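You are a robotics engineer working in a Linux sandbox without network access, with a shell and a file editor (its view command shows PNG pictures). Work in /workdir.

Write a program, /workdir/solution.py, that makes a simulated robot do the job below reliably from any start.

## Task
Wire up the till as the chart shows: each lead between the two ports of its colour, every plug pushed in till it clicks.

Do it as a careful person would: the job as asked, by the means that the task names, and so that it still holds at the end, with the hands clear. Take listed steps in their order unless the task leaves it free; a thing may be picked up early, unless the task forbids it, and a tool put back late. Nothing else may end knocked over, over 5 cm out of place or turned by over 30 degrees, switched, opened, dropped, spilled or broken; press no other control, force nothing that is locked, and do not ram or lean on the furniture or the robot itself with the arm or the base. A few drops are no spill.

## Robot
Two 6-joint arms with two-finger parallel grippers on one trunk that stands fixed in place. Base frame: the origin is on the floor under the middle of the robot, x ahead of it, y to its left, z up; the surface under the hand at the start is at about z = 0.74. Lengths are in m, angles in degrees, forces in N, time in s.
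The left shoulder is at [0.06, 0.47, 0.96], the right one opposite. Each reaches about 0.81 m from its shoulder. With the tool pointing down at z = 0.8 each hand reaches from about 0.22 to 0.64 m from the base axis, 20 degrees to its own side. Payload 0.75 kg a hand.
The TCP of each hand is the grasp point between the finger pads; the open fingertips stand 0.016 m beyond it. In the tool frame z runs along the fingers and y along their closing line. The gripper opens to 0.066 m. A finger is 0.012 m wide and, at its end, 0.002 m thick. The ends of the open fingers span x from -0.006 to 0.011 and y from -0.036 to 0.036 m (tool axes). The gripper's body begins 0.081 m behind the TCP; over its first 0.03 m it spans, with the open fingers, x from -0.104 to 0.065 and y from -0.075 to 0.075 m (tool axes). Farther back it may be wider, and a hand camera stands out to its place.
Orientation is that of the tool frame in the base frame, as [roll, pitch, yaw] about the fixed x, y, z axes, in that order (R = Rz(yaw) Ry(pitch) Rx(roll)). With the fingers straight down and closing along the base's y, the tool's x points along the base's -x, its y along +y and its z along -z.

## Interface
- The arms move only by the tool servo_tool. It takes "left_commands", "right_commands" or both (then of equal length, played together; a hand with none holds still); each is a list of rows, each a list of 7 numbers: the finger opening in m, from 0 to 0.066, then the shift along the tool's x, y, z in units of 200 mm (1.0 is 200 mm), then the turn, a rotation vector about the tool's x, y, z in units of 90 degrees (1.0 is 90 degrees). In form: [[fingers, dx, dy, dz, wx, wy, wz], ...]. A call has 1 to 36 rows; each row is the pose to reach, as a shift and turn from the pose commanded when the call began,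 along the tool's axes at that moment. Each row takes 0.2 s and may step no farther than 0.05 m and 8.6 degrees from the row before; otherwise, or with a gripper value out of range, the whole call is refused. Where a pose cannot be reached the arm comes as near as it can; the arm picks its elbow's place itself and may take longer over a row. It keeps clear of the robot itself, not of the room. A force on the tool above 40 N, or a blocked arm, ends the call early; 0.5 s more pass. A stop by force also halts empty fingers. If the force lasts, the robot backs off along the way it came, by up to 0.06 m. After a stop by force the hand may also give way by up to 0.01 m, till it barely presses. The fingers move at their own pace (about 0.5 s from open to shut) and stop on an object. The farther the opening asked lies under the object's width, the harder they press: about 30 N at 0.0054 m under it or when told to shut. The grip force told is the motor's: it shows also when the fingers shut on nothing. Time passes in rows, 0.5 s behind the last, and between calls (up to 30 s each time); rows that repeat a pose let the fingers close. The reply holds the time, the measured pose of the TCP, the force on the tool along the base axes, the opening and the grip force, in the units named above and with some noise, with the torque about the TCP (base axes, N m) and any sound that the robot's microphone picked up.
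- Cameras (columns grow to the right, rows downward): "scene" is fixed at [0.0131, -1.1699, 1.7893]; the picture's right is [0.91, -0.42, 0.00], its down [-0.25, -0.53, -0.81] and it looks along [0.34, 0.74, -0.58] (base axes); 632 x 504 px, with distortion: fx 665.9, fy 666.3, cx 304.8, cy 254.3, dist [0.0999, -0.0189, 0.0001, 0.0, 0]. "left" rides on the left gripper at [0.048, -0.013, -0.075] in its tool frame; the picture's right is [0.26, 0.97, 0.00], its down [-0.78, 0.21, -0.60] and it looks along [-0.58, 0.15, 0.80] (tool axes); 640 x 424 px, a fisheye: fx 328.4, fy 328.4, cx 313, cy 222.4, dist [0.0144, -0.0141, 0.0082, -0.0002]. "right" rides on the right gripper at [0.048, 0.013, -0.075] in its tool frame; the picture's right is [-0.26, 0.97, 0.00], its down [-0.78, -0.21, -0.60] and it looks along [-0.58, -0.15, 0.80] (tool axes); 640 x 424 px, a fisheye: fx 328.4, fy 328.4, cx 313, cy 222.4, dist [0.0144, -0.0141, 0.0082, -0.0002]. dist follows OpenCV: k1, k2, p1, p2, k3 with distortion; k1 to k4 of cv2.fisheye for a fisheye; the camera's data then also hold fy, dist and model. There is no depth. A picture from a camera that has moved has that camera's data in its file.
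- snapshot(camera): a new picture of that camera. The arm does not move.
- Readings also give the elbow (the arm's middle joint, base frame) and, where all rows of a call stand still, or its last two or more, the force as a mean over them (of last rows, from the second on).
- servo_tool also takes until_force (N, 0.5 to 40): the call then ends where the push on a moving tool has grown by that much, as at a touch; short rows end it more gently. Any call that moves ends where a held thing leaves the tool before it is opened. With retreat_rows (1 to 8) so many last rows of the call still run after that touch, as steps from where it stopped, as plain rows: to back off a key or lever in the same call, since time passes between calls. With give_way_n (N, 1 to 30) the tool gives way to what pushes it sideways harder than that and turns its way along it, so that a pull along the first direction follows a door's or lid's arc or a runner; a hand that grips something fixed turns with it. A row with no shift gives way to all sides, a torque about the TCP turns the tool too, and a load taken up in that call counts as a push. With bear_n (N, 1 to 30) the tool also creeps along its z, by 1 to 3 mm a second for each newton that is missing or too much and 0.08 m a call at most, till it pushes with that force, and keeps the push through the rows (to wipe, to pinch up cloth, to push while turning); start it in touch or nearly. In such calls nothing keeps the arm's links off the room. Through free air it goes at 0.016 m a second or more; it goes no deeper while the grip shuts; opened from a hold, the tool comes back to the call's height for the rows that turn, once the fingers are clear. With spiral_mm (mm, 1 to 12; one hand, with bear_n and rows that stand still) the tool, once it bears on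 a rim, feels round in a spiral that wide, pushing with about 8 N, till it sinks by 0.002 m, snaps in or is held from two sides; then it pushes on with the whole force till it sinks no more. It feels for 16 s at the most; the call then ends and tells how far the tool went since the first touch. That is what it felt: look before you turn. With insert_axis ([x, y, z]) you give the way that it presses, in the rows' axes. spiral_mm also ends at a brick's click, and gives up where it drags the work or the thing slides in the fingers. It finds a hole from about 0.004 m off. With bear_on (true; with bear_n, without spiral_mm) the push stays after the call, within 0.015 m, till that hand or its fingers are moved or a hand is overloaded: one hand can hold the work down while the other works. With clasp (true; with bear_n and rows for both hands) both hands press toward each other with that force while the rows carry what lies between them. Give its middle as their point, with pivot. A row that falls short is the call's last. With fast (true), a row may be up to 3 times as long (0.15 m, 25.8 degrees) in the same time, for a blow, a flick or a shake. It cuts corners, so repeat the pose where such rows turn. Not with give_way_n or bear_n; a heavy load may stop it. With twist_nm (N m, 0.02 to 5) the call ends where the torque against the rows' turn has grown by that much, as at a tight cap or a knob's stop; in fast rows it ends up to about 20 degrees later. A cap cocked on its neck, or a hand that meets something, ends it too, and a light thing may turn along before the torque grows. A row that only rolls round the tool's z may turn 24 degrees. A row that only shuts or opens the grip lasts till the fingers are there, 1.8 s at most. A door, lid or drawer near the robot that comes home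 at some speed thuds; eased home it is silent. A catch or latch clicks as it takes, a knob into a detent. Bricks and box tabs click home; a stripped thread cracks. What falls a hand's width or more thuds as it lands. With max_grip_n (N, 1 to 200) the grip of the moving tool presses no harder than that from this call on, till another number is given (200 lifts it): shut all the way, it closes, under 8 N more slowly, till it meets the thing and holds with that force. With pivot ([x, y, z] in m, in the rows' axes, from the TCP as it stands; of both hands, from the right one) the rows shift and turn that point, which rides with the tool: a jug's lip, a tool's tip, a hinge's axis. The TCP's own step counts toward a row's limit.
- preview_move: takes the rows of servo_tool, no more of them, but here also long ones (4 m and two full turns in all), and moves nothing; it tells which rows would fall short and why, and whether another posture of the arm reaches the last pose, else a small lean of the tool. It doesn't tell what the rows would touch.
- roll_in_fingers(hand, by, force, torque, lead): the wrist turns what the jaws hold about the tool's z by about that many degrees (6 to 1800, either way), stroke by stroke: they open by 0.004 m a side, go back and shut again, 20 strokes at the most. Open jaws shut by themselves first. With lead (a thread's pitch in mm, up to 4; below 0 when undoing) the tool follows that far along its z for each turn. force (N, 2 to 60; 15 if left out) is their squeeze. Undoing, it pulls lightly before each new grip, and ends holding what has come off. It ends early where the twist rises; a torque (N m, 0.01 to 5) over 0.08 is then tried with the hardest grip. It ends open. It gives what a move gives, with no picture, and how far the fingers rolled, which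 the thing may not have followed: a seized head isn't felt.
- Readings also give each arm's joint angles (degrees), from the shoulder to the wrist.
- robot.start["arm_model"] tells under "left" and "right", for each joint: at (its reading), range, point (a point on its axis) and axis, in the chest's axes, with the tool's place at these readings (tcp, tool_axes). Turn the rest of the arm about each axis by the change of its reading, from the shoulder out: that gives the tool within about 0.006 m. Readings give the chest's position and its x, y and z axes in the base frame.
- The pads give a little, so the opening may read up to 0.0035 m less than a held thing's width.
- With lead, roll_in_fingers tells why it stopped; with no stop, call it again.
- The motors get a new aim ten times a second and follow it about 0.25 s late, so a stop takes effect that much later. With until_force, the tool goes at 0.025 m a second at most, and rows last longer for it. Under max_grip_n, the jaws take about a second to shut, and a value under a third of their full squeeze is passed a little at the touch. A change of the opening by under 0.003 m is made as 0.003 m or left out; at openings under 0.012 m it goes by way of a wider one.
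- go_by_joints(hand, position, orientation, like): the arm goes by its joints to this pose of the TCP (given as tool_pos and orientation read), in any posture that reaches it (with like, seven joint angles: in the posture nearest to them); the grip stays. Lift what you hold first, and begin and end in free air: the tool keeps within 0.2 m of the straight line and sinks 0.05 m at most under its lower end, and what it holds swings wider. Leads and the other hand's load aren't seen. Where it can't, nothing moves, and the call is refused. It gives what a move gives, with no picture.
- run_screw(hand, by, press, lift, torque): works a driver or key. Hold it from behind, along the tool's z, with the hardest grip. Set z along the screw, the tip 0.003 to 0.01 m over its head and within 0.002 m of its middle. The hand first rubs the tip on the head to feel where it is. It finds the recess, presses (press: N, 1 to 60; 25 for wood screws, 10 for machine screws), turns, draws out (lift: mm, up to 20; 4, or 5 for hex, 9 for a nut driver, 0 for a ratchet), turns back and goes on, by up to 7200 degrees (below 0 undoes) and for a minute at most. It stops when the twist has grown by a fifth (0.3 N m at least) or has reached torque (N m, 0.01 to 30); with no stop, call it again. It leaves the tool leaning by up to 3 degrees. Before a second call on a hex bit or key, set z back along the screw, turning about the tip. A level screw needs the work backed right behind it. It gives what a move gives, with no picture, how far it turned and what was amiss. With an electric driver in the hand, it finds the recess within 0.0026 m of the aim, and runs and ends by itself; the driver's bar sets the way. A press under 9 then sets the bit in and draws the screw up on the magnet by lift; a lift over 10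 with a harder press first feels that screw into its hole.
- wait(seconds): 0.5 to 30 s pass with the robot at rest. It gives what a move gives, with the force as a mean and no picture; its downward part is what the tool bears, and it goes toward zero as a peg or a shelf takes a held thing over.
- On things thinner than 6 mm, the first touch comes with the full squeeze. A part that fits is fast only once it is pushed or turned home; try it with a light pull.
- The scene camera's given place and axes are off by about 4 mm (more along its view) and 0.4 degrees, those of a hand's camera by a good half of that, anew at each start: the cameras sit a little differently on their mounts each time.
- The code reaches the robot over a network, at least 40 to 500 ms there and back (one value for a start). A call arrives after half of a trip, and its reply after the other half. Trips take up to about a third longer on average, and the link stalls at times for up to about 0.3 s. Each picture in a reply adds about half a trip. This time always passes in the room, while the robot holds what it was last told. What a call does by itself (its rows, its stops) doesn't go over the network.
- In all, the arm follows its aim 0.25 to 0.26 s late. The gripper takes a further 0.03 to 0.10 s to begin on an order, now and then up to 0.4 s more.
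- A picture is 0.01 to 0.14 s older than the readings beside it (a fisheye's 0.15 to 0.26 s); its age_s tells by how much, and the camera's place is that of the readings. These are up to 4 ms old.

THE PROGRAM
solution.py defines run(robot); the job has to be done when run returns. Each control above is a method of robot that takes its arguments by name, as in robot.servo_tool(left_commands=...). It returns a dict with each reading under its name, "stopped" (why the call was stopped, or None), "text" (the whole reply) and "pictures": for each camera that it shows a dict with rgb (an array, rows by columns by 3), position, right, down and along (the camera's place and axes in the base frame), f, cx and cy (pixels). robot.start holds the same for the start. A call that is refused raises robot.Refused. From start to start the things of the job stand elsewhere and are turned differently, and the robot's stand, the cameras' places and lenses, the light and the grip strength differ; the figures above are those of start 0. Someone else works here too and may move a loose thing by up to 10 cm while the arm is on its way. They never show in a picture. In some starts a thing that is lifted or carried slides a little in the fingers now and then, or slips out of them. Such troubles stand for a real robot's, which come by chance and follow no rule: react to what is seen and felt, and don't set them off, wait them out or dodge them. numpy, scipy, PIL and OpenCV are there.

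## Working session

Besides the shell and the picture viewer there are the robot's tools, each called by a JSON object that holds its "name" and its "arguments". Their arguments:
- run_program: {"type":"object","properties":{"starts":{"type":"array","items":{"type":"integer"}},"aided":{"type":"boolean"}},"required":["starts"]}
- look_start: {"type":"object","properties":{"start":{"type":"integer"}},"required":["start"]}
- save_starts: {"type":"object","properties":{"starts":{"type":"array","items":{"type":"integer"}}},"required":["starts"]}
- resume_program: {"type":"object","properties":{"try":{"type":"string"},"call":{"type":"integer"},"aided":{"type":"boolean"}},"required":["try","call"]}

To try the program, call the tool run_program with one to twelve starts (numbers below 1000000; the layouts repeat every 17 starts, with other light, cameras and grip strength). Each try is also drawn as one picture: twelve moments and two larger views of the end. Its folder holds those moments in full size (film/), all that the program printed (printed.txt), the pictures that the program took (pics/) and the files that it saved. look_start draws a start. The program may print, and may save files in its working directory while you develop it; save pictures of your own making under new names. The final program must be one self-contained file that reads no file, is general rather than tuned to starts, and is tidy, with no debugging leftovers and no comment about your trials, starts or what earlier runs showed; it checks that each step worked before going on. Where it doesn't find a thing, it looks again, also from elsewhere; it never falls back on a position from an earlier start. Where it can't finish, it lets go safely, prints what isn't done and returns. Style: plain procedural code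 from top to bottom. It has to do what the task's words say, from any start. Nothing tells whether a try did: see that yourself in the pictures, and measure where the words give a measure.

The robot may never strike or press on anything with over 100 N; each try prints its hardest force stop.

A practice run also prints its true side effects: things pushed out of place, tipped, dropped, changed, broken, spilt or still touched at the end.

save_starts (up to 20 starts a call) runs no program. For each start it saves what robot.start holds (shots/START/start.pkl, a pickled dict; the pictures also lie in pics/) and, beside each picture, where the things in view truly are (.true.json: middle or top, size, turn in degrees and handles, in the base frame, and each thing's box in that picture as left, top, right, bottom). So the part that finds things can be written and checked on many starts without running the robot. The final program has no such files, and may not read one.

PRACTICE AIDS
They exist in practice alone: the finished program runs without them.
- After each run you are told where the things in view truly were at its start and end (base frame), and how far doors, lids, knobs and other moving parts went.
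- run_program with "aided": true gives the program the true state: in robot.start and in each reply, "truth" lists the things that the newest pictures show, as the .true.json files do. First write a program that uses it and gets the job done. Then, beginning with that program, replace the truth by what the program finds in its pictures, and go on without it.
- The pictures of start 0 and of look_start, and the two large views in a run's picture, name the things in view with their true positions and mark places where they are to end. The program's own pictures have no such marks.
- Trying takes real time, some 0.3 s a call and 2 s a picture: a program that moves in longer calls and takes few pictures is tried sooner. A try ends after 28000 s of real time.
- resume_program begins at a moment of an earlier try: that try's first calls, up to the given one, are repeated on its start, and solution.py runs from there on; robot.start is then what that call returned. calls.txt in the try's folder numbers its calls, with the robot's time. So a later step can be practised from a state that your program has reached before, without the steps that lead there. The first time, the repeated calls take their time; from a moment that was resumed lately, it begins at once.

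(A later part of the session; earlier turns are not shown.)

```bash
cd /workdir; cat src/c_motion.py src/d_world.py
```

```text
# ---------------------------------------------------------------- moving

def tool_turn(yaw, tilt, lean=0.0):
    """The fingers point down and by the tilt toward the heading; the camera looks that way from behind them."""
    return rot_z(yaw) @ rot_x(lean) @ rot_y(np.pi - tilt)


def backed(pose, distance):
    return pose @ frame((0, 0, -distance))


def joint_room(q):
    """By how many degrees the joints stay within their working range; below zero they do not."""
    return min((q / RAD - JOINT_RANGE[0]).min(), (JOINT_RANGE[1] - q / RAD).min())


def between(a, b, step, turn):
    """Poses along the straight way from a to b, b included."""
    way = frame_twist(inverse(a) @ b)
    count = int(max(1, np.ceil(np.linalg.norm(way[:3]) / step), np.ceil(np.linalg.norm(way[3:]) / turn)))
    return [a @ twist_frame(way * k / count) for k in range(1, count + 1)]


def swing(a, b):
    """Readings along the way on which every joint turns evenly."""
    count = int(np.ceil(abs((b - a) * [1.3, 1.3, 1, 0.8, 0.8, 0.7]).max() / (4 * RAD))) + 1
    return [a + (b - a) * k / count for k in range(1, count + 1)]


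def listen(reply):
    HEARD.append(str(reply.get("heard", "")))
    return reply


def trailing(arm, q):
    """By how much the joints read beyond their aims at this posture; the shoulder's share grows with the reach."""
    reach = arm["upper"] * np.sin(q[1] + arm["crank"]) + arm["fore"] * np.sin(q[1] + q[2])
    return np.where(arm["way"] > 0, *LAG) * [1, reach / 0.43, 1, 1, 1, 1]


def send(robot, hand, aims, **options):
    """Gives the motors these aims one after the other, in as many rows and calls as that takes."""
    arm = ARM[hand]
    aims = [pose for a, b in zip([arm["aim"]] + aims, aims) for pose in between(a, b, 0.047, 8 * RAD)]
    for first in range(0, len(aims), 36):
        part = aims[first:first + 36]
        ways = [frame_twist(inverse(arm["aim"]) @ aim) for aim in part]
        rows = [[float(v) for v in (arm["opening"], *way[:3] / 0.2, *way[3:] / (np.pi / 2))] for way in ways]
        reply = listen(robot.servo_tool(**{hand + "_commands": rows}, **options))
        arm["joints"], arm["width"] = joints_for(hand, read_pose(reply, hand)), reply[hand + "_gripper_width"]
        arm["force"] = np.array(reply.get(hand + "_mean force", reply[hand + "_ft_force"]))
        if "the measured one" in reply["text"]:
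            arm["aim"] = read_pose(reply, hand)
        elif reply["stopped"] or "out of reach" in reply["text"]:
            arm["aim"] = pose_for(hand, arm["joints"] - trailing(arm, arm["joints"]))
        else:
            arm["aim"] = part[-1]
            continue
        raise RuntimeError(f"the {hand} arm was held up")


def follow(robot, hand, path):
    """Takes the joints through these readings. Each joint trails its aim by its friction, so the aim runs ahead."""
    arm = ARM[hand]
    aim, last, turned, aims = joints_for(hand, arm["aim"]), arm["joints"], arm["joints"], []
    for q in path:
        moves = abs(q - last) > 0.03 * RAD
        turned = np.where(moves & (np.sign(q - last) != arm["way"]), last, turned)
        arm["way"] = np.where(moves, np.sign(q - last), arm["way"])
        aim = np.where(moves, q - trailing(arm, q), aim)
        last = np.where(moves, q, last)
        aims.append(pose_for(hand, aim))
    send(robot, hand, aims + aims[-1:] * 2)
    # A joint that has just slid some way tells where its aim really is.
    slid = (arm["joints"] - turned) * arm["way"] > 0.3 * RAD
    arm["aim"] = pose_for(hand, np.where(slid, arm["joints"] - trailing(arm, arm["joints"]), aim))


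def go_straight(robot, hand, *poses, step=0.02):
    stops = [true_tool(hand), *poses]
    follow(robot, hand, [readings_for(hand, pose) for a, b in zip(stops, stops[1:]) for pose in between(a, b, step, 6 * RAD)])


def step_aim(robot, hand, step, rows=3):
    send(robot, hand, [pose_for(hand, joints_for(hand, ARM[hand]["aim"]) + step)] * rows)


def nudge(robot, hand, pose):
    """A small step: the aim moves by what is missing, and through most of the play of a joint that has to turn back."""
    arm = ARM[hand]
    step = readings_for(hand, pose) - arm["joints"]
    back = (step * arm["way"] < 0) & (abs(step) > np.array([0.08, 0.1, 0.12, 0.6, 0.4, 0.6]) * RAD)
    arm["way"] = np.where(back, -arm["way"], arm["way"])
    step_aim(robot, hand, step + 0.7 * back * arm["way"] * (LAG[1] - LAG[0]))


def ease_off(robot, hand):
    """Takes the push off the tool without moving it."""
    arm = ARM[hand]
    send(robot, hand, [pose_for(hand, arm["joints"] - trailing(arm, arm["joints"]))] * 2)


def set_down(robot, hand, pose):
    """From just above this pose, lowers the tool to it or till it meets the table."""
    arm = ARM[hand]
    touching = min(arm["force"][2] + 4.5, 13)
    for _ in range(3):
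        if gap(true_tool(hand), pose) > 0.012:
            raise RuntimeError(f"the {hand} fingers do not get down to the table")
        if arm["force"][2] > touching or abs(apply(inverse(pose), true_tool(hand)[:3, 3]) / [0.002, 0.0015, 0.001]).max() < 1:
            break
        nudge(robot, hand, pose)
    if arm["force"][2] > touching + 1:
        ease_off(robot, hand)


def set_fingers(robot, hand, opening):
    ARM[hand]["opening"] = opening
    send(robot, hand, [ARM[hand]["aim"]] * 5)


def look(robot, hand):
    return make_view(hand, listen(robot.snapshot(camera=hand))["pictures"][hand])


# ---------------------------------------------------------------- what stands where

def port_pose(port):
    return FACES[port["device"]] @ frame((0, port["offset"], 0))


def note_port(port, pose):
    FACES[port["device"]] = frame(pose[:3, 3], rot_z(heading(pose))) @ frame((0, -port["offset"], 0))


def empty_ports(colour):
    return [port for port in PORTS if port["colour"] == colour and not port["wired"]]


def seated(port):
    """The pose of a plug that is home in this port."""
    return port_pose(port) @ frame((-BODY[port["colour"]][0], 0, 0))


def plug_box(colour, pose):
    length = BODY[colour][0] + (TIP[colour] + BOOT[0]) / 2
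    return pose @ frame(((TIP[colour] - BOOT[0]) / 2, 0, 0)), (length, *BODY[colour][1:])


def device_boxes():
    return [(face @ frame(((front + back) / 2, 0, top - 0.2 - PORT_Z)), ((back - front) / 2, half, 0.2))
            for name, face in FACES.items() for front, back, half, top in DEVICES[name]["boxes"]]


def obstacles(loose=()):
    """The boxes to keep clear of: the deck, the devices, the plugs in them and these loose plugs."""
    boxes = [(frame((DECK[0] - 0.5, 0, DECK[1] - 0.02)), (0.5, 1.0, 0.02))] + device_boxes()
    boxes += [plug_box(port["colour"], seated(port)) for port in PORTS if port["wired"]]
    return boxes + [plug_box(plug["colour"], plug["pose"]) for plug in loose]


def clearance(points, boxes):
    into = np.array([inverse(pose) for pose, _ in boxes])
    local = points @ into[:, :3, :3].transpose(0, 2, 1) + into[:, None, :3, 3]
    return box_distance(local, np.array([half for _, half in boxes])[:, None], 0).min()


def finger_points(opening, count=None):
    finger = FINGER[:count] + [0, opening / 2, 0]
    return np.vstack([finger, finger * [1, -1, 1]])


def hand_points(opening):
    return np.vstack([finger_points(opening), GRIPPER])


def other_hand(hand):
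    return HANDS[1 - HANDS.index(hand)]


def arm_room(hand, points):
    """How far (m) these points stay off the other hand."""
    other = other_hand(hand)
    return cdist(points, apply(true_tool(other), hand_points(ARM[other]["width"]))).min() - 0.02


def hand_room(hand, pose, points, boxes):
    """How far (m) these points of the hand stay off the boxes. The robot keeps a distance from its deck, by its readings."""
    read = pose_for(hand, readings_for(hand, pose))
    return min(clearance(apply(pose, points), boxes), clearance(apply(read, points), boxes[:1]) - 0.009)


def spare_cord(colour, pose):
    """How much farther (m) a plug at this pose may go from where its cord is held fast; below zero it draws the cord tight."""
    tethers = SNAGS[colour] + [(port_pose(port)[:3, 3], 0.33) for port in PORTS if port["colour"] == colour and port["wired"]]
    return min([1.0] + [free - np.linalg.norm(apply(pose, CORD_END) - spot) for spot, free in tethers])


def cells_of(points):
    cells = np.round((points[..., :2] - GRID[0, 0, :2]) / CELL).astype(int).clip(0, np.array(CORDS.shape) - 1)
    return cells[..., 0], cells[..., 1]


def on_open_table(view, plug):
    """False for what only seems to lie on the table: a spot inside a device, or one behind a plug that is home."""
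    eye, place = view["camera"][:3, 3], plug["pose"][:3, 3]
    homes = [seated(port)[:3, 3] for port in PORTS if port["wired"] and port["colour"] == plug["colour"]]
    return (clearance(place[None], obstacles()[:1] + device_boxes()) > 0
            and all(np.linalg.norm(np.cross(home - eye, unit(place - eye))) > 0.012 for home in homes))


def is_gone(view, plug):
    """Whether a near view shows bare table where the plug was."""
    shape = plug_look(view, plug["colour"], plug["pose"])[2]
    bare = view["wood"] & ~view["mask"][plug["colour"]]
    return gap(plug["pose"], view["camera"]) < 0.31 and shape.sum() > 50 and bare[shape].mean() > 0.8


def track_ports(view):
    """Moves a device whose empty port shows away from its place, and notes a port that has lost its plug."""
    for colour in COLOURS:
        for pose in find_ports(view, colour):
            port = min((p for p in PORTS if p["colour"] == colour), key=lambda p: gap(port_pose(p), pose) + 0.05 * p["wired"])
            off, far = gap(port_pose(port), pose), gap(pose, view["camera"])
            if far < 0.3 and off < (0.06 if port["wired"] else 0.12):
                port["wired"] = False
                if off > 0.03 or port["lost"]:
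                    note_port(port, pose)
                    port["lost"] = far > 0.26


def map_cords(view, bodies):
    """Brings the map of the cords up to date. The bodies tell, colour by colour, where the picture shows loose plugs."""
    eye, into = view["camera"][:3, 3], inverse(view["camera"])
    flat, near = to_pixels(view["lens"], apply(into, GRID)), np.linalg.norm(GRID - eye, axis=-1) < 0.31
    mapped = to_pixels(view["lens"], apply(into, GRID + RISES))
    CORDS[near & (sample(view["wood"] | bodies.any(axis=0), mapped) > 0.5)] = 0
    for number, (colour, body) in enumerate(zip(COLOURS, bodies), 1):
        raised = raised_cord(view, colour)
        plates = [apply(port_pose(port), np.array([-out, 0, 0])) for port in PORTS if port["colour"] == colour
                  for out in (0, 0.012, 0.024)[:3 if port["wired"] else 1]]
        aside = np.linalg.norm(np.cross(unit(raised - eye)[:, None], np.array(plates) - eye), axis=-1).min(axis=1) > 0.019
        raised = raised[aside & (sample(body, to_pixels(view["lens"], apply(into, raised))) < 0.5)]
        aloft = np.zeros(body.shape, np.uint8)
        for pixel in to_pixels(view["lens"], apply(into, raised)):
            cv2.circle(aloft, np.int32(pixel).tolist(), 10, 1, -1)
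        CORDS[(CORDS == number) & (sample(aloft, mapped) > 0.5)] = 0
        lying = near & (sample(view["mask"][colour] & ~body & (aloft == 0), flat) > 0.5)
        CORDS[lying], RISES[lying] = number, 0
        for shift in itertools.product((-0.001, 0.001), (-0.001, 0.001), [0]):
            cells = cells_of(raised + shift)
            CORDS[cells], RISES[cells] = number, (raised - GRID[cells]) * [0, 0, 1]


def take_in(view):
    """Brings the devices, the loose plugs and the map of the cords up to date. Gives the plugs that the view shows."""
    track_ports(view)
    shown, bodies = [], np.zeros((len(COLOURS), *view["wood"].shape), bool)
    for colour, body in zip(COLOURS, bodies):
        seen = [plug for plug in find_plugs(view, colour) if on_open_table(view, plug)]
        seen.sort(key=lambda plug: -plug["merit"])
        known = [plug for plug in LOOSE[colour] if not is_gone(view, plug)]
        LOOSE[colour] = []
        for plug in [plug for plug in seen if gap(plug["pose"], view["camera"]) < 0.31] + known + seen:
            apart = all(gap(plug["pose"], other["pose"]) > 0.013 for other in LOOSE[colour])
            if apart and len(LOOSE[colour]) < len(empty_ports(colour)):
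                LOOSE[colour].append(plug)
                body |= ndimage.binary_dilation(plug_look(view, colour, plug["pose"])[2], iterations=4)
        shown += seen
    map_cords(view, bodies)
    return shown


def place_devices(marks, views):
    """Sets each device's face from the ports among the landmarks that lie as on the chart. False if one cannot be placed."""
    spots = {}
    for colour in COLOURS:
        found = sorted((mark for mark in marks if mark["kind"] == ("port", colour)), key=lambda mark: -len(mark["sights"]))
        found = [mark_place(mark) for mark in found]
        spots[colour] = found[:1] + [place for place in found if np.linalg.norm(place - found[0]) > 0.04][:1]
    for name in ("printer", "till"):
        offsets, fits = DEVICES[name]["ports"], []
        for left, right in itertools.combinations(offsets, 2):
            for a, b in itertools.product(spots[left], spots[right]):
                yaw = np.arctan2(b[0] - a[0], a[1] - b[1])
                if abs(np.linalg.norm(a - b) - offsets[left] + offsets[right]) < 0.008 and abs(yaw) < 0.6:
                    middle = (a + b - (offsets[left] + offsets[right]) * rot_z(yaw)[:, 1]) / 2
                    fits.append((offsets[left] - offsets[right], frame([*middle[:2], PORT_Z], rot_z(yaw))))
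        if not fits:
            return False
        FACES[name] = max(fits, key=lambda f: f[0])[1]
    for name, colour, neighbour in (("cash drawer", "yellow", "printer"), ("scale", "green", "till")):
        taken = apply(FACES[neighbour], np.array([0, DEVICES[neighbour]["ports"][colour], 0]))
        spot = next((place for place in spots[colour] if np.linalg.norm(place - taken) > 0.04), None)
        if spot is None:
            return False
        poses = [(gap(pose, view["camera"]), pose) for view in views for pose in find_ports(view, colour)
                 if np.linalg.norm(pose[:3, 3] - spot) < 0.03]
        yaw = np.average([heading(pose) for _, pose in poses], weights=[far ** -4 for far, _ in poses]) if poses else 0.0
        FACES[name] = frame([*spot[:2], PORT_Z], rot_z(yaw)) @ frame((0, -DEVICES[name]["ports"][colour], 0))
    return True


def lies_left(pose, other):
    """Whether the plug at this pose lies left of the other one, looking the way it points."""
    return rot_z(heading(pose))[:, 1] @ (pose - other)[:3, 3] > 0


def find_snags(views):
    """Notes where the loop of a cord runs in under a device, as it may be caught there."""
    for (name, face), colour in itertools.product(FACES.items(), COLOURS):
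        half = DEVICES[name]["boxes"][0][2]
        foot = apply(face, np.array([(x, y, TABLE_Z + 0.002 - PORT_Z) for x in (-0.004, -0.007) for y in np.arange(-half, half, 0.002)]))
        hits = np.zeros(len(foot), int)
        for view in views:
            local = apply(inverse(view["camera"]), foot)
            hits += (sample(view["mask"][colour], to_pixels(view["lens"], local)) > 0.5) & (np.linalg.norm(local, axis=1) < 0.5)
        if hits.sum() > 5 and LOOSE[colour]:
            spot = (foot[hits > 0].min(axis=0) + foot[hits > 0].max(axis=0)) / 2
            free = min(np.linalg.norm(apply(plug["pose"], CORD_END) - spot) for plug in LOOSE[colour])
            SNAGS[colour] = [max(SNAGS[colour] + [(spot, free)], key=lambda snag: snag[1])]
            poses = [plug["pose"] for plug in LOOSE[colour]]
            ENDS[colour] = poses if lies_left(poses[0], poses[-1]) else poses[::-1]


# ---------------------------------------------------------------- routes

def post(hand, x, y, z, yaw, tilt):
    """A pose given for the left hand in metres and degrees, mirrored for the right one."""
    return frame((x, y * SIDE[hand], z), tool_turn(yaw * SIDE[hand] * RAD, tilt * RAD))


def route_margin(hand, path):
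    """How far (m) the gripper stays off things along these readings."""
    points, boxes = hand_points(max(ARM[hand]["opening"], ARM[hand]["width"])), obstacles()
    points = np.vstack([points, PAD + [[-0.028, 0, 0.012], [0.025, 0, 0]]]) if ARM[hand]["opening"] == 0 else points
    poses = [true_tool(hand, q) for q in path]
    return min(min(hand_room(hand, pose, points, boxes), arm_room(hand, apply(pose, points)),
                   apply(pose, points)[:, 2].min() - TABLE_Z - 0.02) for pose in poses)


def route_strain(hand, path):
    load = ARM[hand]["load"]
    return max(0, *(-spare_cord(load["colour"], true_tool(hand, q) @ load["pose"]) for q in path)) if load else 0.0


def travel(robot, hand, goal):
    """Goes through free air by the lowest route that keeps clear of things and does not draw a held lead tight."""
    first, last = ARM[hand]["joints"], readings_for(hand, goal)
    enough = min(0.025, route_margin(hand, [first, last])) - 0.003
    allowed = route_strain(hand, [first, last]) + 0.005
    routes = []
    for turns, (inward, up) in itertools.product(([first, last], [(first + last) / 2]), DETOURS):
        vias = [true_tool(hand, q) for q in turns if up]
        vias = [shifted(via, (inward * (0.31 - via[0, 3]), 0, np.clip(0.82 + up - via[2, 3], 0, up))) for via in vias]
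        stops = [first] + [readings_for(hand, via) for via in vias] + [last]
        path = [q for a, b in zip(stops, stops[1:]) for q in swing(a, b)]
        margin, cramp = route_margin(hand, path), max(0, *(-3 - joint_room(q) for q in stops[1:]))
        routes.append((max(0, enough - margin) + 0.3 * max(0, route_strain(hand, path) - allowed) + 0.002 * cramp, margin, path))
        if routes[-1][0] == 0:
            break
    routes = [route for route in routes if route[1] >= min(0, enough)]
    if not routes:
        raise RuntimeError(f"the {hand} arm has no free route")
    follow(robot, hand, min(routes, key=lambda route: route[0])[2])


def draw_back(robot, hand, distance):
    """Lifts the hand along its fingers, or as near to that as the joints and the things around allow."""
    here, points, boxes, ways = true_tool(hand), hand_points(ARM[hand]["width"]), obstacles(), []
    for ahead, share in itertools.product((0, 0.4, -0.4), (1, 0.7, 0.35, 0)):
        goal = shifted(backed(here, share * distance), (ahead * distance, 0, (1 - share) * distance))
        room = min(hand_room(hand, pose, points, boxes) for pose in between(here, goal, 0.015, 1))
        ways.append((min(room, 0.002) + 0.002 * min(joint_room(readings_for(hand, goal)) + 2, 0), goal))
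    go_straight(robot, hand, max(ways, key=lambda way: way[0])[1])


def take_turn(robot, hand):
    """Parks the other arm, so that this one has the table to itself."""
    other = other_hand(hand)
    parked = post(other, 0.28, 0.46, 1.0, 0, 0)
    if gap(true_tool(other), parked) > 0.05:
        travel(robot, other, parked)
```

```bash
cd /workdir; cat src/e_plan.py
```

```text
# ---------------------------------------------------------------- choosing grips and places

def tool_at_port(port, held, depth, off=(0.0, 0.0)):
    """The tool's pose with the held plug's tip this deep in the port; below zero it is before the face."""
    colour = port["colour"]
    return port_pose(port) @ frame((depth - BODY[colour][0] - TIP[colour], *off)) @ inverse(held)


def port_room(hand, port, held):
    """The joints' room in degrees while the held plug goes into the port; below zero it cannot be done."""
    home = tool_at_port(port, held, TIP[port["colour"]])
    if clearance(apply(home, hand_points(0.03)), obstacles()) < 0.003:
        return -1.0
    before, inside, beyond = (joint_room(readings_for(hand, tool_at_port(port, held, depth))) for depth in (-0.05, 0.015, 0.025))
    return min(before, inside, max(beyond, 0.1))


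def held_as_planned(tilt, along=-0.004):
    """A plug's pose in the tool's frame, when the fingers have it at this tilt and this spot."""
    return inverse(frame([along, 0, 0] - tool_turn(0, tilt * RAD) @ PAD, tool_turn(0, tilt * RAD)))


def grip_opening(plug, grip):
    width = 2 * BOOT[1] if grip["along"] <= BY_BOOT else 2 * BODY[plug["colour"]][2 if plug["on_side"] else 1]
    return width + grip["spare"]


def grasp_pose(plug, grip):
    """The tool's pose with the fingers on either side of the plug and their tips at the table."""
    yaw = heading(plug["pose"]) + np.pi * grip["reverse"]
    turn = tool_turn(yaw, grip["tilt"] * RAD, grip["lean"] * RAD)
    pose = frame(apply(plug["pose"], np.array([grip["along"], 0, 0])) - turn @ PAD, turn)
    under = plug["pose"][2, 3] - BODY[plug["colour"]][1 if plug["on_side"] else 2]
    floor = np.clip(under, TABLE_Z - 0.003, TABLE_Z + 0.001)
    up = rot_z(yaw) @ rot_x(grip["lean"] * RAD)[:, 2]
    return shifted(pose, up / up[2] * (floor - apply(pose, finger_points(grip_opening(plug, grip), 4))[:, 2].min()))


def cord_trouble(colour, pose, opening, spare):
    """How much cord the fingertips meet on their way to this pose and as they shut. The lead's own counts less where it lies flat."""
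    cells = np.nonzero(CORDS)
    rises, local = RISES[cells][:, 2], apply(inverse(pose), GRID[cells] + RISES[cells])
    off = box_distance(np.c_[local[:, 0] - PAD[0], abs(local[:, 1]) - opening / 2 + spare / 4 - 0.002], (0.009, spare / 4 + 0.001), 0)
    met = np.clip(1 - off / (0.0003 + 0.15 * rises), 0, 1)
    own = (CORDS[cells] == COLOURS.index(colour) + 1) & (rises == 0)
    return min(5, 0.55 * met[own].sum()) + min(9, met[~own].sum())


def grip_trouble(plug, grip):
    """What speaks against a grip where the plug lies: little room for the joints, or things under the fingers."""
    pose, opening = grasp_pose(plug, grip), grip_opening(plug, grip)
    room = min(joint_room(readings_for(grip["hand"], backed(pose, back))) for back in (0, 0.07))
    if room < 0:
        return np.inf
    points = np.vstack([hand_points(opening) - [0, 0, back] for back in (0, 0.015, 0.035, 0.07)])
    fixed = hand_room(grip["hand"], pose, points, obstacles())
    if fixed < 0.003 or apply(pose, GRIPPER)[:, 2].min() < TABLE_Z + 0.008:
        return np.inf
    others = [plug_box(p["colour"], p["pose"]) for plugs in LOOSE.values() for p in plugs if gap(p["pose"], plug["pose"]) > 0.008]
    others += [(seated(port) @ frame((-0.04, 0, -0.003)), (0.015, 0.004, 0.005)) for port in PORTS if port["wired"]]
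    loose = clearance(apply(pose, points), others) if others else 1.0
    return (0.12 * max(0, 8 - room) + 150 * max(0, 0.01 - fixed) + 1200 * max(0, 0.003 - loose)
            + cord_trouble(plug["colour"], pose, opening, grip["spare"]) + sum(2.5 * likeness(plug, grip, *miss) for miss in MISSES))


def likeness(plug, grip, missed_pose, missed_grip):
    """How much a grip resembles one that has failed."""
    if gap(plug["pose"], missed_pose) > 0.02:
        return 0.0
    return np.mean([grip[key] == missed_grip[key] for key in ("hand", "tilt", "lean", "reverse", "along")]) ** 3


def port_cost(plug, port):
    """A lead stays uncrossed if its left plug goes to its left port. One that is caught may not reach its ports otherwise;
    there the plug that has moved least tells which end is which."""
    colour, ports = plug["colour"], empty_ports(plug["colour"])
    pair = [plug["pose"]] + [p["pose"] for p in LOOSE[colour] if gap(p["pose"], plug["pose"]) > 0.008][:1]
    if len(ports) < 2 or len(pair) < 2:
        return 0.0
    if len(ENDS.get(colour, ())) < 2:
        return 1.0 * (lies_left(*pair) != (port is ports[0]))
    _, which, side = min((gap(pose, end), which, side) for which, pose in enumerate(pair) for side, end in enumerate(ENDS[colour]))
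    return 6.0 * ((which == side) != (port is ports[0]))


def ports_for(load):
    """The empty ports that a held plug may go to; the one it is meant for comes first."""
    if load["port"] and SNAGS[load["colour"]]:
        return [load["port"]]
    return sorted(empty_ports(load["colour"]), key=lambda port: port is not load["port"])


def tilts_to_take(hand, colour):
    """The tilts at which this hand can take a plug from the other one and on to a port."""
    return [tilt for tilt in (15, 20, 25, 30) if any(port_room(hand, port, held_as_planned(tilt)) > 3 for port in empty_ports(colour))]


def choose_grip(plug, hands=HANDS):
    """The best grip for a plug: one that takes it to a port, best without a regrip, or to the other hand if it is on edge,
    or else one to lay it somewhere better."""
    leans, alongs, grips = (0, 10, -10, 20, -20, 30, -30), (-0.004, -0.009, 0.003, 0.009, BY_BOOT), []
    if "only cord" in plug:
        leans, alongs = leans[:3], alongs[-1:]
    for hand in hands:
        passes = plug["on_side"] and tilts_to_take(other_hand(hand), plug["colour"])
        for tilt, lean, spare in itertools.product((35, 30, 25, 20) if passes else (), (0, -10, 10, -20 * SIDE[hand]), (0.014, 0.008)):
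            grips.append({"hand": hand, "tilt": tilt, "lean": lean, "reverse": False, "along": BY_CORD, "spare": spare,
                          "port": None, "cost": 0.05 * (35 - tilt) + 0.07 * abs(lean) + 0.5 * (spare < 0.01)})
        ways = [(port_cost(plug, port) + 0.12 * max(0, 8 - room) + 0.02 * abs(tilt - 25), tilt, port)
                for tilt, port in itertools.product(range(15, 46, 5), empty_ports(plug["colour"]))
                for room in [port_room(hand, port, held_as_planned(tilt))] if room > 0 and not plug["on_side"]]
        for tilt in (25, 20, 30, 15, 35, 10, 40, 45, 0, -10, -20):
            way_cost, port = min(((cost + (other != tilt) * (1.5 + 0.02 * abs(tilt - other)), port) for cost, other, port in ways),
                                 key=lambda way: way[0], default=(0, None))
            for lean, reverse, along, spare in itertools.product(leans, (False, True), alongs, (0.014, 0.008)):
                direct = port is not None and abs(lean) <= 20 and not reverse and abs(along + 0.003) < 0.007
                cost = way_cost if direct else 4 + 0.02 * abs(tilt - (0 if plug["on_side"] else 15))
                cost += 0.07 * abs(lean) + 0.5 * reverse + 70 * abs(along + 0.004) + 0.5 * ((spare < 0.01) != (abs(lean) > 15))
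                grips.append({"hand": hand, "tilt": tilt, "lean": lean, "reverse": reverse, "along": along, "spare": spare,
                              "port": port if direct else None, "cost": cost})
    best = None
    for grip in sorted(grips, key=lambda grip: grip["cost"]):
        if best and grip["cost"] >= best["cost"]:
            break
        grip["cost"] += grip_trouble(plug, grip)
        if grip["cost"] < (best["cost"] if best else np.inf):
            best = grip
    return best


def cord_cells(colour):
    """The cells of the table before the devices on which this colour lies."""
    return (CORDS == COLOURS.index(colour) + 1) & (GRID[..., 0] < min(face[0, 3] for face in FACES.values()) - 0.04)


def cord_stretches(colour, end):
    """Straight stretches of a colour's cord, each as the plug whose boot it might be, pointing toward the lead's end."""
    cells, stretches = GRID[cord_cells(colour) & (RISES[..., 2] == 0)], []
    for cell in cells[::4]:
        around = cells[np.linalg.norm(cells - cell, axis=1) < 0.015, :2]
        spreads, axes = np.linalg.eigh(np.cov(around.T, bias=True))
        way = axes[:, 1] * np.sign(axes[:, 1] @ (end - cell)[:2])
        pose = lying_plug(colour, *around.mean(axis=0), np.arctan2(way[1], way[0]), False) @ frame((-BY_BOOT, 0, -0.001))
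        if spreads[0] < 0.0025 ** 2 and spreads[1] > 0.006 ** 2 and all(gap(pose, other["pose"]) > 0.01 for other in stretches):
            stretches.append({"colour": colour, "on_side": False, "pose": pose, "only cord": True})
    return stretches


def cord_end(colour):
    """Where a cord meets its loose plug. A hidden plug is taken to be where much of its colour shows, or by the deck."""
    if LOOSE[colour]:
        return apply(LOOSE[colour][0]["pose"], np.array([-BODY[colour][0] - BOOT[0], 0, 0]))
    cells = cord_cells(colour)
    likely = cells * (ndimage.uniform_filter(np.float32(cells), 9) + 6 * np.clip(DECK[0] + 0.05 - GRID[..., 0], 0, 0.06))
    return GRID.reshape(-1, 3)[likely.argmax()]


def along_cord(colour, end, stretches):
    """How far these stretches lie from the end of a lead, along its cord; a gap in the cord counts for more than its length."""
    spots = [apply(stretch["pose"], np.array([BY_BOOT, 0, 0])) for stretch in stretches]
    points = np.vstack([end, *spots, GRID[cord_cells(colour)]])[:, :2]
    steps = cdist(points, points)
    return dijkstra(steps * (1 + (steps / 0.02) ** 2), indices=0)[1:1 + len(spots)]


def choose_stretch(colour, hands):
    """A stretch of cord as near as may be to the loose end of a lead, the grip for it, and how far it lies from that end."""
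    end = cord_end(colour)
    stretches, best = cord_stretches(colour, end), (np.inf,)
    for along, stretch in sorted(zip(along_cord(colour, end, stretches), stretches), key=lambda pair: pair[0]):
        cost = 9 * np.tanh(abs(along - 0.04) / 0.25)
        grip = choose_grip(stretch, hands) if cost + 5 < best[0] else None
        if grip and cost + grip["cost"] < best[0]:
            best = (cost + grip["cost"], stretch, grip, along)
    if best[0] == np.inf:
        LOOSE[colour].clear()
        raise RuntimeError(f"the {colour} lead cannot be taken")
    return best[1:]


def has_room(hand, pose, points, boxes):
    return joint_room(readings_for(hand, pose)) > 2 and hand_room(hand, pose, points, boxes) > 0.008


def choose_pull(hand, stretch, pose, along):
    """The shift that takes a stretch of cord, gripped at this pose and so far along from the lead's end,
    to where its plug trails into the open."""
    colour, end, held = stretch["colour"], cord_end(stretch["colour"]), apply(pose, PAD)
    boxes, points, best = obstacles(), hand_points(0.02), (np.inf, np.zeros(3))
    trail, slack = min(along, np.linalg.norm(held - end) + 0.03), min(along - 0.12, spare_cord(colour, stretch["pose"]))
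    for shift in np.array([*itertools.product(np.arange(-0.16, 0.17, 0.02), np.arange(-0.16, 0.17, 0.02), [0])]):
        drawn = max(0, np.linalg.norm(held + shift - end) - trail)
        plug = end + drawn * unit(held + shift - end)
        cost = max(0, 0.08 - drawn) + max(0, 0.29 - plug[0]) + max(0, 0.09 - clearance(plug[None], device_boxes()))
        cost += 0.05 * np.linalg.norm(shift) + 3 * max(0, slack - spare_cord(colour, shifted(stretch["pose"], shift)))
        visits = [shifted(pose, shift), shifted(pose, shift + [0, 0, 0.055]), shifted(pose, shift / 2 + [0, 0, 0.055])]
        if cost < best[0] and all(has_room(hand, visit, points, boxes) for visit in visits):
            best = (cost, shift)
    return best[1]


def tool_at_rest(colour, held, spot, roll):
    """The tool's pose with the held plug at a spot (x, y, heading), rolled, and it or the gripper just on the table."""
    pose = frame([spot[0], spot[1], TABLE_Z], rot_z(spot[2]) @ rot_x(roll)) @ inverse(held)
    lowest = min(apply(pose, finger_points(0.02))[:, 2].min(), apply(pose, GRIPPER)[:, 2].min() - 0.008,
                 apply(pose @ held, plug_points(colour)[0])[:, 2].min())
    return shifted(pose, (0, 0, TABLE_Z + 0.0005 - lowest))


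def choose_rest(hand):
    """Where to lay the held plug so that a hand can take it on toward a port: the tool's pose there.
    A plug on edge is tipped over, by turns to one side and to the other. A lead that is loose at both ends
    is moved little, as it could slide off the table."""
    load = ARM[hand]["load"]
    colour, on_side, held = load["colour"], load["on_side"], load["pose"]
    adrift, earlier = len(empty_ports(colour)) == 2, [rest for laid, rest in RESTS if laid == colour]
    ports = [load["port"]] if load["port"] else empty_ports(colour)
    takers = [(h, grip) for p in ports for h in HANDS for grip in map(held_as_planned, (15, 25, 35)) if port_room(h, p, grip) > 3]
    if on_side and (not adrift or len(earlier) > 3):
        takers = [(h, held_as_planned(25, BY_CORD)) for h in HANDS if tilts_to_take(other_hand(h), colour)] or takers
    others = [p for plugs in LOOSE.values() for p in plugs]
    boxes, points, here = obstacles(others), hand_points(0.035), true_tool(hand) @ held
    own = (CORDS == COLOURS.index(colour) + 1) & (not adrift)
    space = ndimage.distance_transform_edt((CORDS == 0) | own) * CELL
    yaws, spots = np.r_[-135, -90, -60:61:20, 90, 135, 180] * RAD, []
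    for x, y, yaw in itertools.product(np.arange(0.27, 0.48, 0.02), np.arange(-0.4, 0.36, 0.02), yaws):
        plug = lying_plug(colour, x, y, yaw, False)
        axis = apply(plug, np.array([[a, 0, 0] for a in (-0.04, -0.02, 0, 0.02)]))
        cost = 100 * max(0, 0.035 - space[cells_of(axis)].min()) + 4 * gap(plug, here) + 15 * max(0, 0.32 - x)
        cost += 0.5 * np.arccos(np.clip(plug[:3, 0] @ here[:3, 0], -1, 1)) + 80 * max(0, 0.04 - spare_cord(colour, plug))
        cost += 4 * (abs(yaw) > 65 * RAD) + 1.5 * sum(gap(plug, rest) < 0.035 for rest in earlier)
        cost += adrift * (8 * gap(plug, here) + 30 * max(0, DECK[0] + 0.025 - x + LOOP * np.cos(yaw)))
        spots.append((cost, (x, y, yaw), plug, axis))
    over = 48 * RAD * (-1) ** len(earlier)
    rolls, best = [(over, 0), (-over, 1), (0, 3)] if on_side else [(0, 0)], (np.inf, None)
    for cost, spot, plug, axis in sorted(spots, key=lambda s: s[0]):
        if cost >= best[0]:
            break
        cost += 80 * max(0, 0.045 - clearance(axis, boxes)) + 60 * max(0, 0.07 - clearance(axis, device_boxes()))
        if cost >= best[0]:
            continue
        rooms = [min(min(joint_room(readings_for(h, pose)), 700 * clearance(apply(pose, GRIPPER), boxes))
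                     for swerve in (-0.6, 0.6) for pose in [plug @ frame(turn=rot_z(swerve)) @ inverse(grip)]) for h, grip in takers]
        cost += 0.3 * np.clip(12 - max(rooms, default=0), 0, 20)
        for roll, more in rolls:
            pose = tool_at_rest(colour, held, spot, roll + on_side * np.sign(here[2, 1]) * np.pi / 2)
            visits = [pose, backed(pose, 0.03), backed(pose, 0.07), shifted(pose, (0, 0, 0.025)), shifted(pose, (0, 0, 0.05))]
            if cost + more < best[0] and all(has_room(hand, visit, points, boxes) for visit in visits):
                best = (cost + more, pose)
    if best[1] is None:
        raise RuntimeError(f"there is no place to lay the {colour} plug")
    RESTS.append((colour, best[1] @ held))
    return best[1]


def choose_regrip(hand):
    """The tool's pose to set the held plug down near by, and a grip on it there that takes it to a port. None if there is none."""
    load = ARM[hand]["load"]
    colour, here = load["colour"], true_tool(hand) @ load["pose"]
    if load["tangled"] or load["pose"][0, 0] > -0.5:
        return None
    ways = [(0.04 * abs(tilt - 25) + 0.12 * max(0, 8 - room) + (port is not load["port"]), tilt, port)
            for tilt, port in itertools.product(range(15, 46, 5), ports_for(load))
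            for room in [port_room(hand, port, held_as_planned(tilt))] if room > 0]
    steps, choices = np.arange(-0.09, 0.091, 0.015), []
    for x, y, swerve in itertools.product(steps, steps, (0, -0.35, 0.35, -0.8, 0.8, -1.3, 1.3)):
        pose = lying_plug(colour, *here[:2, 3] + [x, y], heading(here) + swerve, False)
        under = CORDS[cells_of(apply(pose, np.array([*itertools.product(np.linspace(-0.016, 0.026, 8), (-0.007, 0, 0.007), [0])])))]
        cost = 15 * np.hypot(x, y) + abs(swerve) + min(4, 20 * np.mean(under > 0)) + 80 * max(0, -spare_cord(colour, pose))
        choices += [(cost + way[0], pose, *way[1:]) for way in sorted(ways, key=lambda way: way[0])[:3]]
    boxes, points, best = obstacles([p for plugs in LOOSE.values() for p in plugs]), hand_points(0.024), (8.0, None)
    for cost, pose, tilt, port in sorted(choices, key=lambda choice: choice[0]):
        if cost >= best[0]:
            break
        grip = {"hand": hand, "tilt": tilt, "lean": 0, "reverse": False, "along": -0.004, "spare": 0.004, "port": port}
        cost += grip_trouble({"colour": colour, "on_side": False, "pose": pose}, grip)
        rest = tool_at_rest(colour, load["pose"], (*pose[:2, 3], heading(pose)), 0)
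        if cost < best[0] and all(has_room(hand, shifted(rest, (0, 0, up)), points, boxes) for up in (0, 0.025, 0.05)):
            best = (cost, (rest, grip))
    return best[1]


def choose_meeting(giver):
    """Where the hands meet, each leaning out to its own side, to pass on a plug that is held on edge:
    the plug's pose there, in the giver's tool frame, and in the taker's."""
    load, taker = ARM[giver]["load"], other_hand(giver)
    given = load["pose"] @ frame(turn=rot_x(np.pi * (load["pose"][1, 2] * SIDE[giver] > 0)))
    taken = shifted(held_as_planned(min(tilts_to_take(taker, load["colour"])), -0.002), (0, 0, -0.003))
    boxes, points, here, best = obstacles(), hand_points(0.03), true_tool(giver) @ given, (np.inf, None)
    for x, y, z, yaw, pitch, roll in itertools.product((0.29, 0.33, 0.37), (-0.14, -0.07, 0, 0.07, 0.14), (0.83, 0.87),
                                                       (-30, 0, 30), (20, 40), (30, 45, 60)):
        plug = frame((x, y, z), rot_z(yaw * RAD) @ rot_y(pitch * RAD) @ rot_x(SIDE[giver] * roll * RAD))
        visits = [(hand, backed(plug @ inverse(held), back)) for hand, held in ((giver, given), (taker, taken)) for back in (0, 0.07)]
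        room = min(joint_room(readings_for(hand, pose)) for hand, pose in visits)
        cost = 0.2 * max(0, 15 - room) + 4 * gap(plug, here) + 80 * max(0, 0.03 - spare_cord(load["colour"], plug))
        if room > 2 and cost < best[0] and all(hand_room(hand, pose, points, boxes) > 0.015 for hand, pose in visits):
            best = (cost, plug)
    if best[1] is None:
        raise RuntimeError(f"the hands have no room to pass on the {load['colour']} plug")
    return best[1], given, taken


def choose_hold(hand):
    """The tool's pose with its fingertips on the printer's lid, clear of the other hand. None if there is no room."""
    boxes, points, side, best = obstacles(), hand_points(0.004), SIDE[hand], (0.015, None)
    for spot, yaw, tilt, roll in itertools.product(((0.1, 0.02), (0.075, 0.03), (0.06, 0.042)), range(0, 91, 10),
                                                   (10, 25, 40, 50, 60), range(-90, 91, 30)):
        place = apply(FACES["printer"], np.array([spot[0], spot[1] * side, DEVICES["printer"]["boxes"][1][3] - PORT_Z]))
        pose = backed(frame(place, tool_turn(-side * yaw * RAD, tilt * RAD) @ rot_z(roll * RAD)), 0.016)
        room = 0.01 + 0.003 * min(joint_room(readings_for(hand, shifted(pose, (0, 0, up)))) for up in (0.04, -0.03))
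        if room > best[0]:
            room = min(room, clearance(apply(pose, GRIPPER), boxes), arm_room(hand, apply(pose, points)), 0.05)
            best = max(best, (room, pose), key=lambda hold: hold[0])
    return best[1]
```

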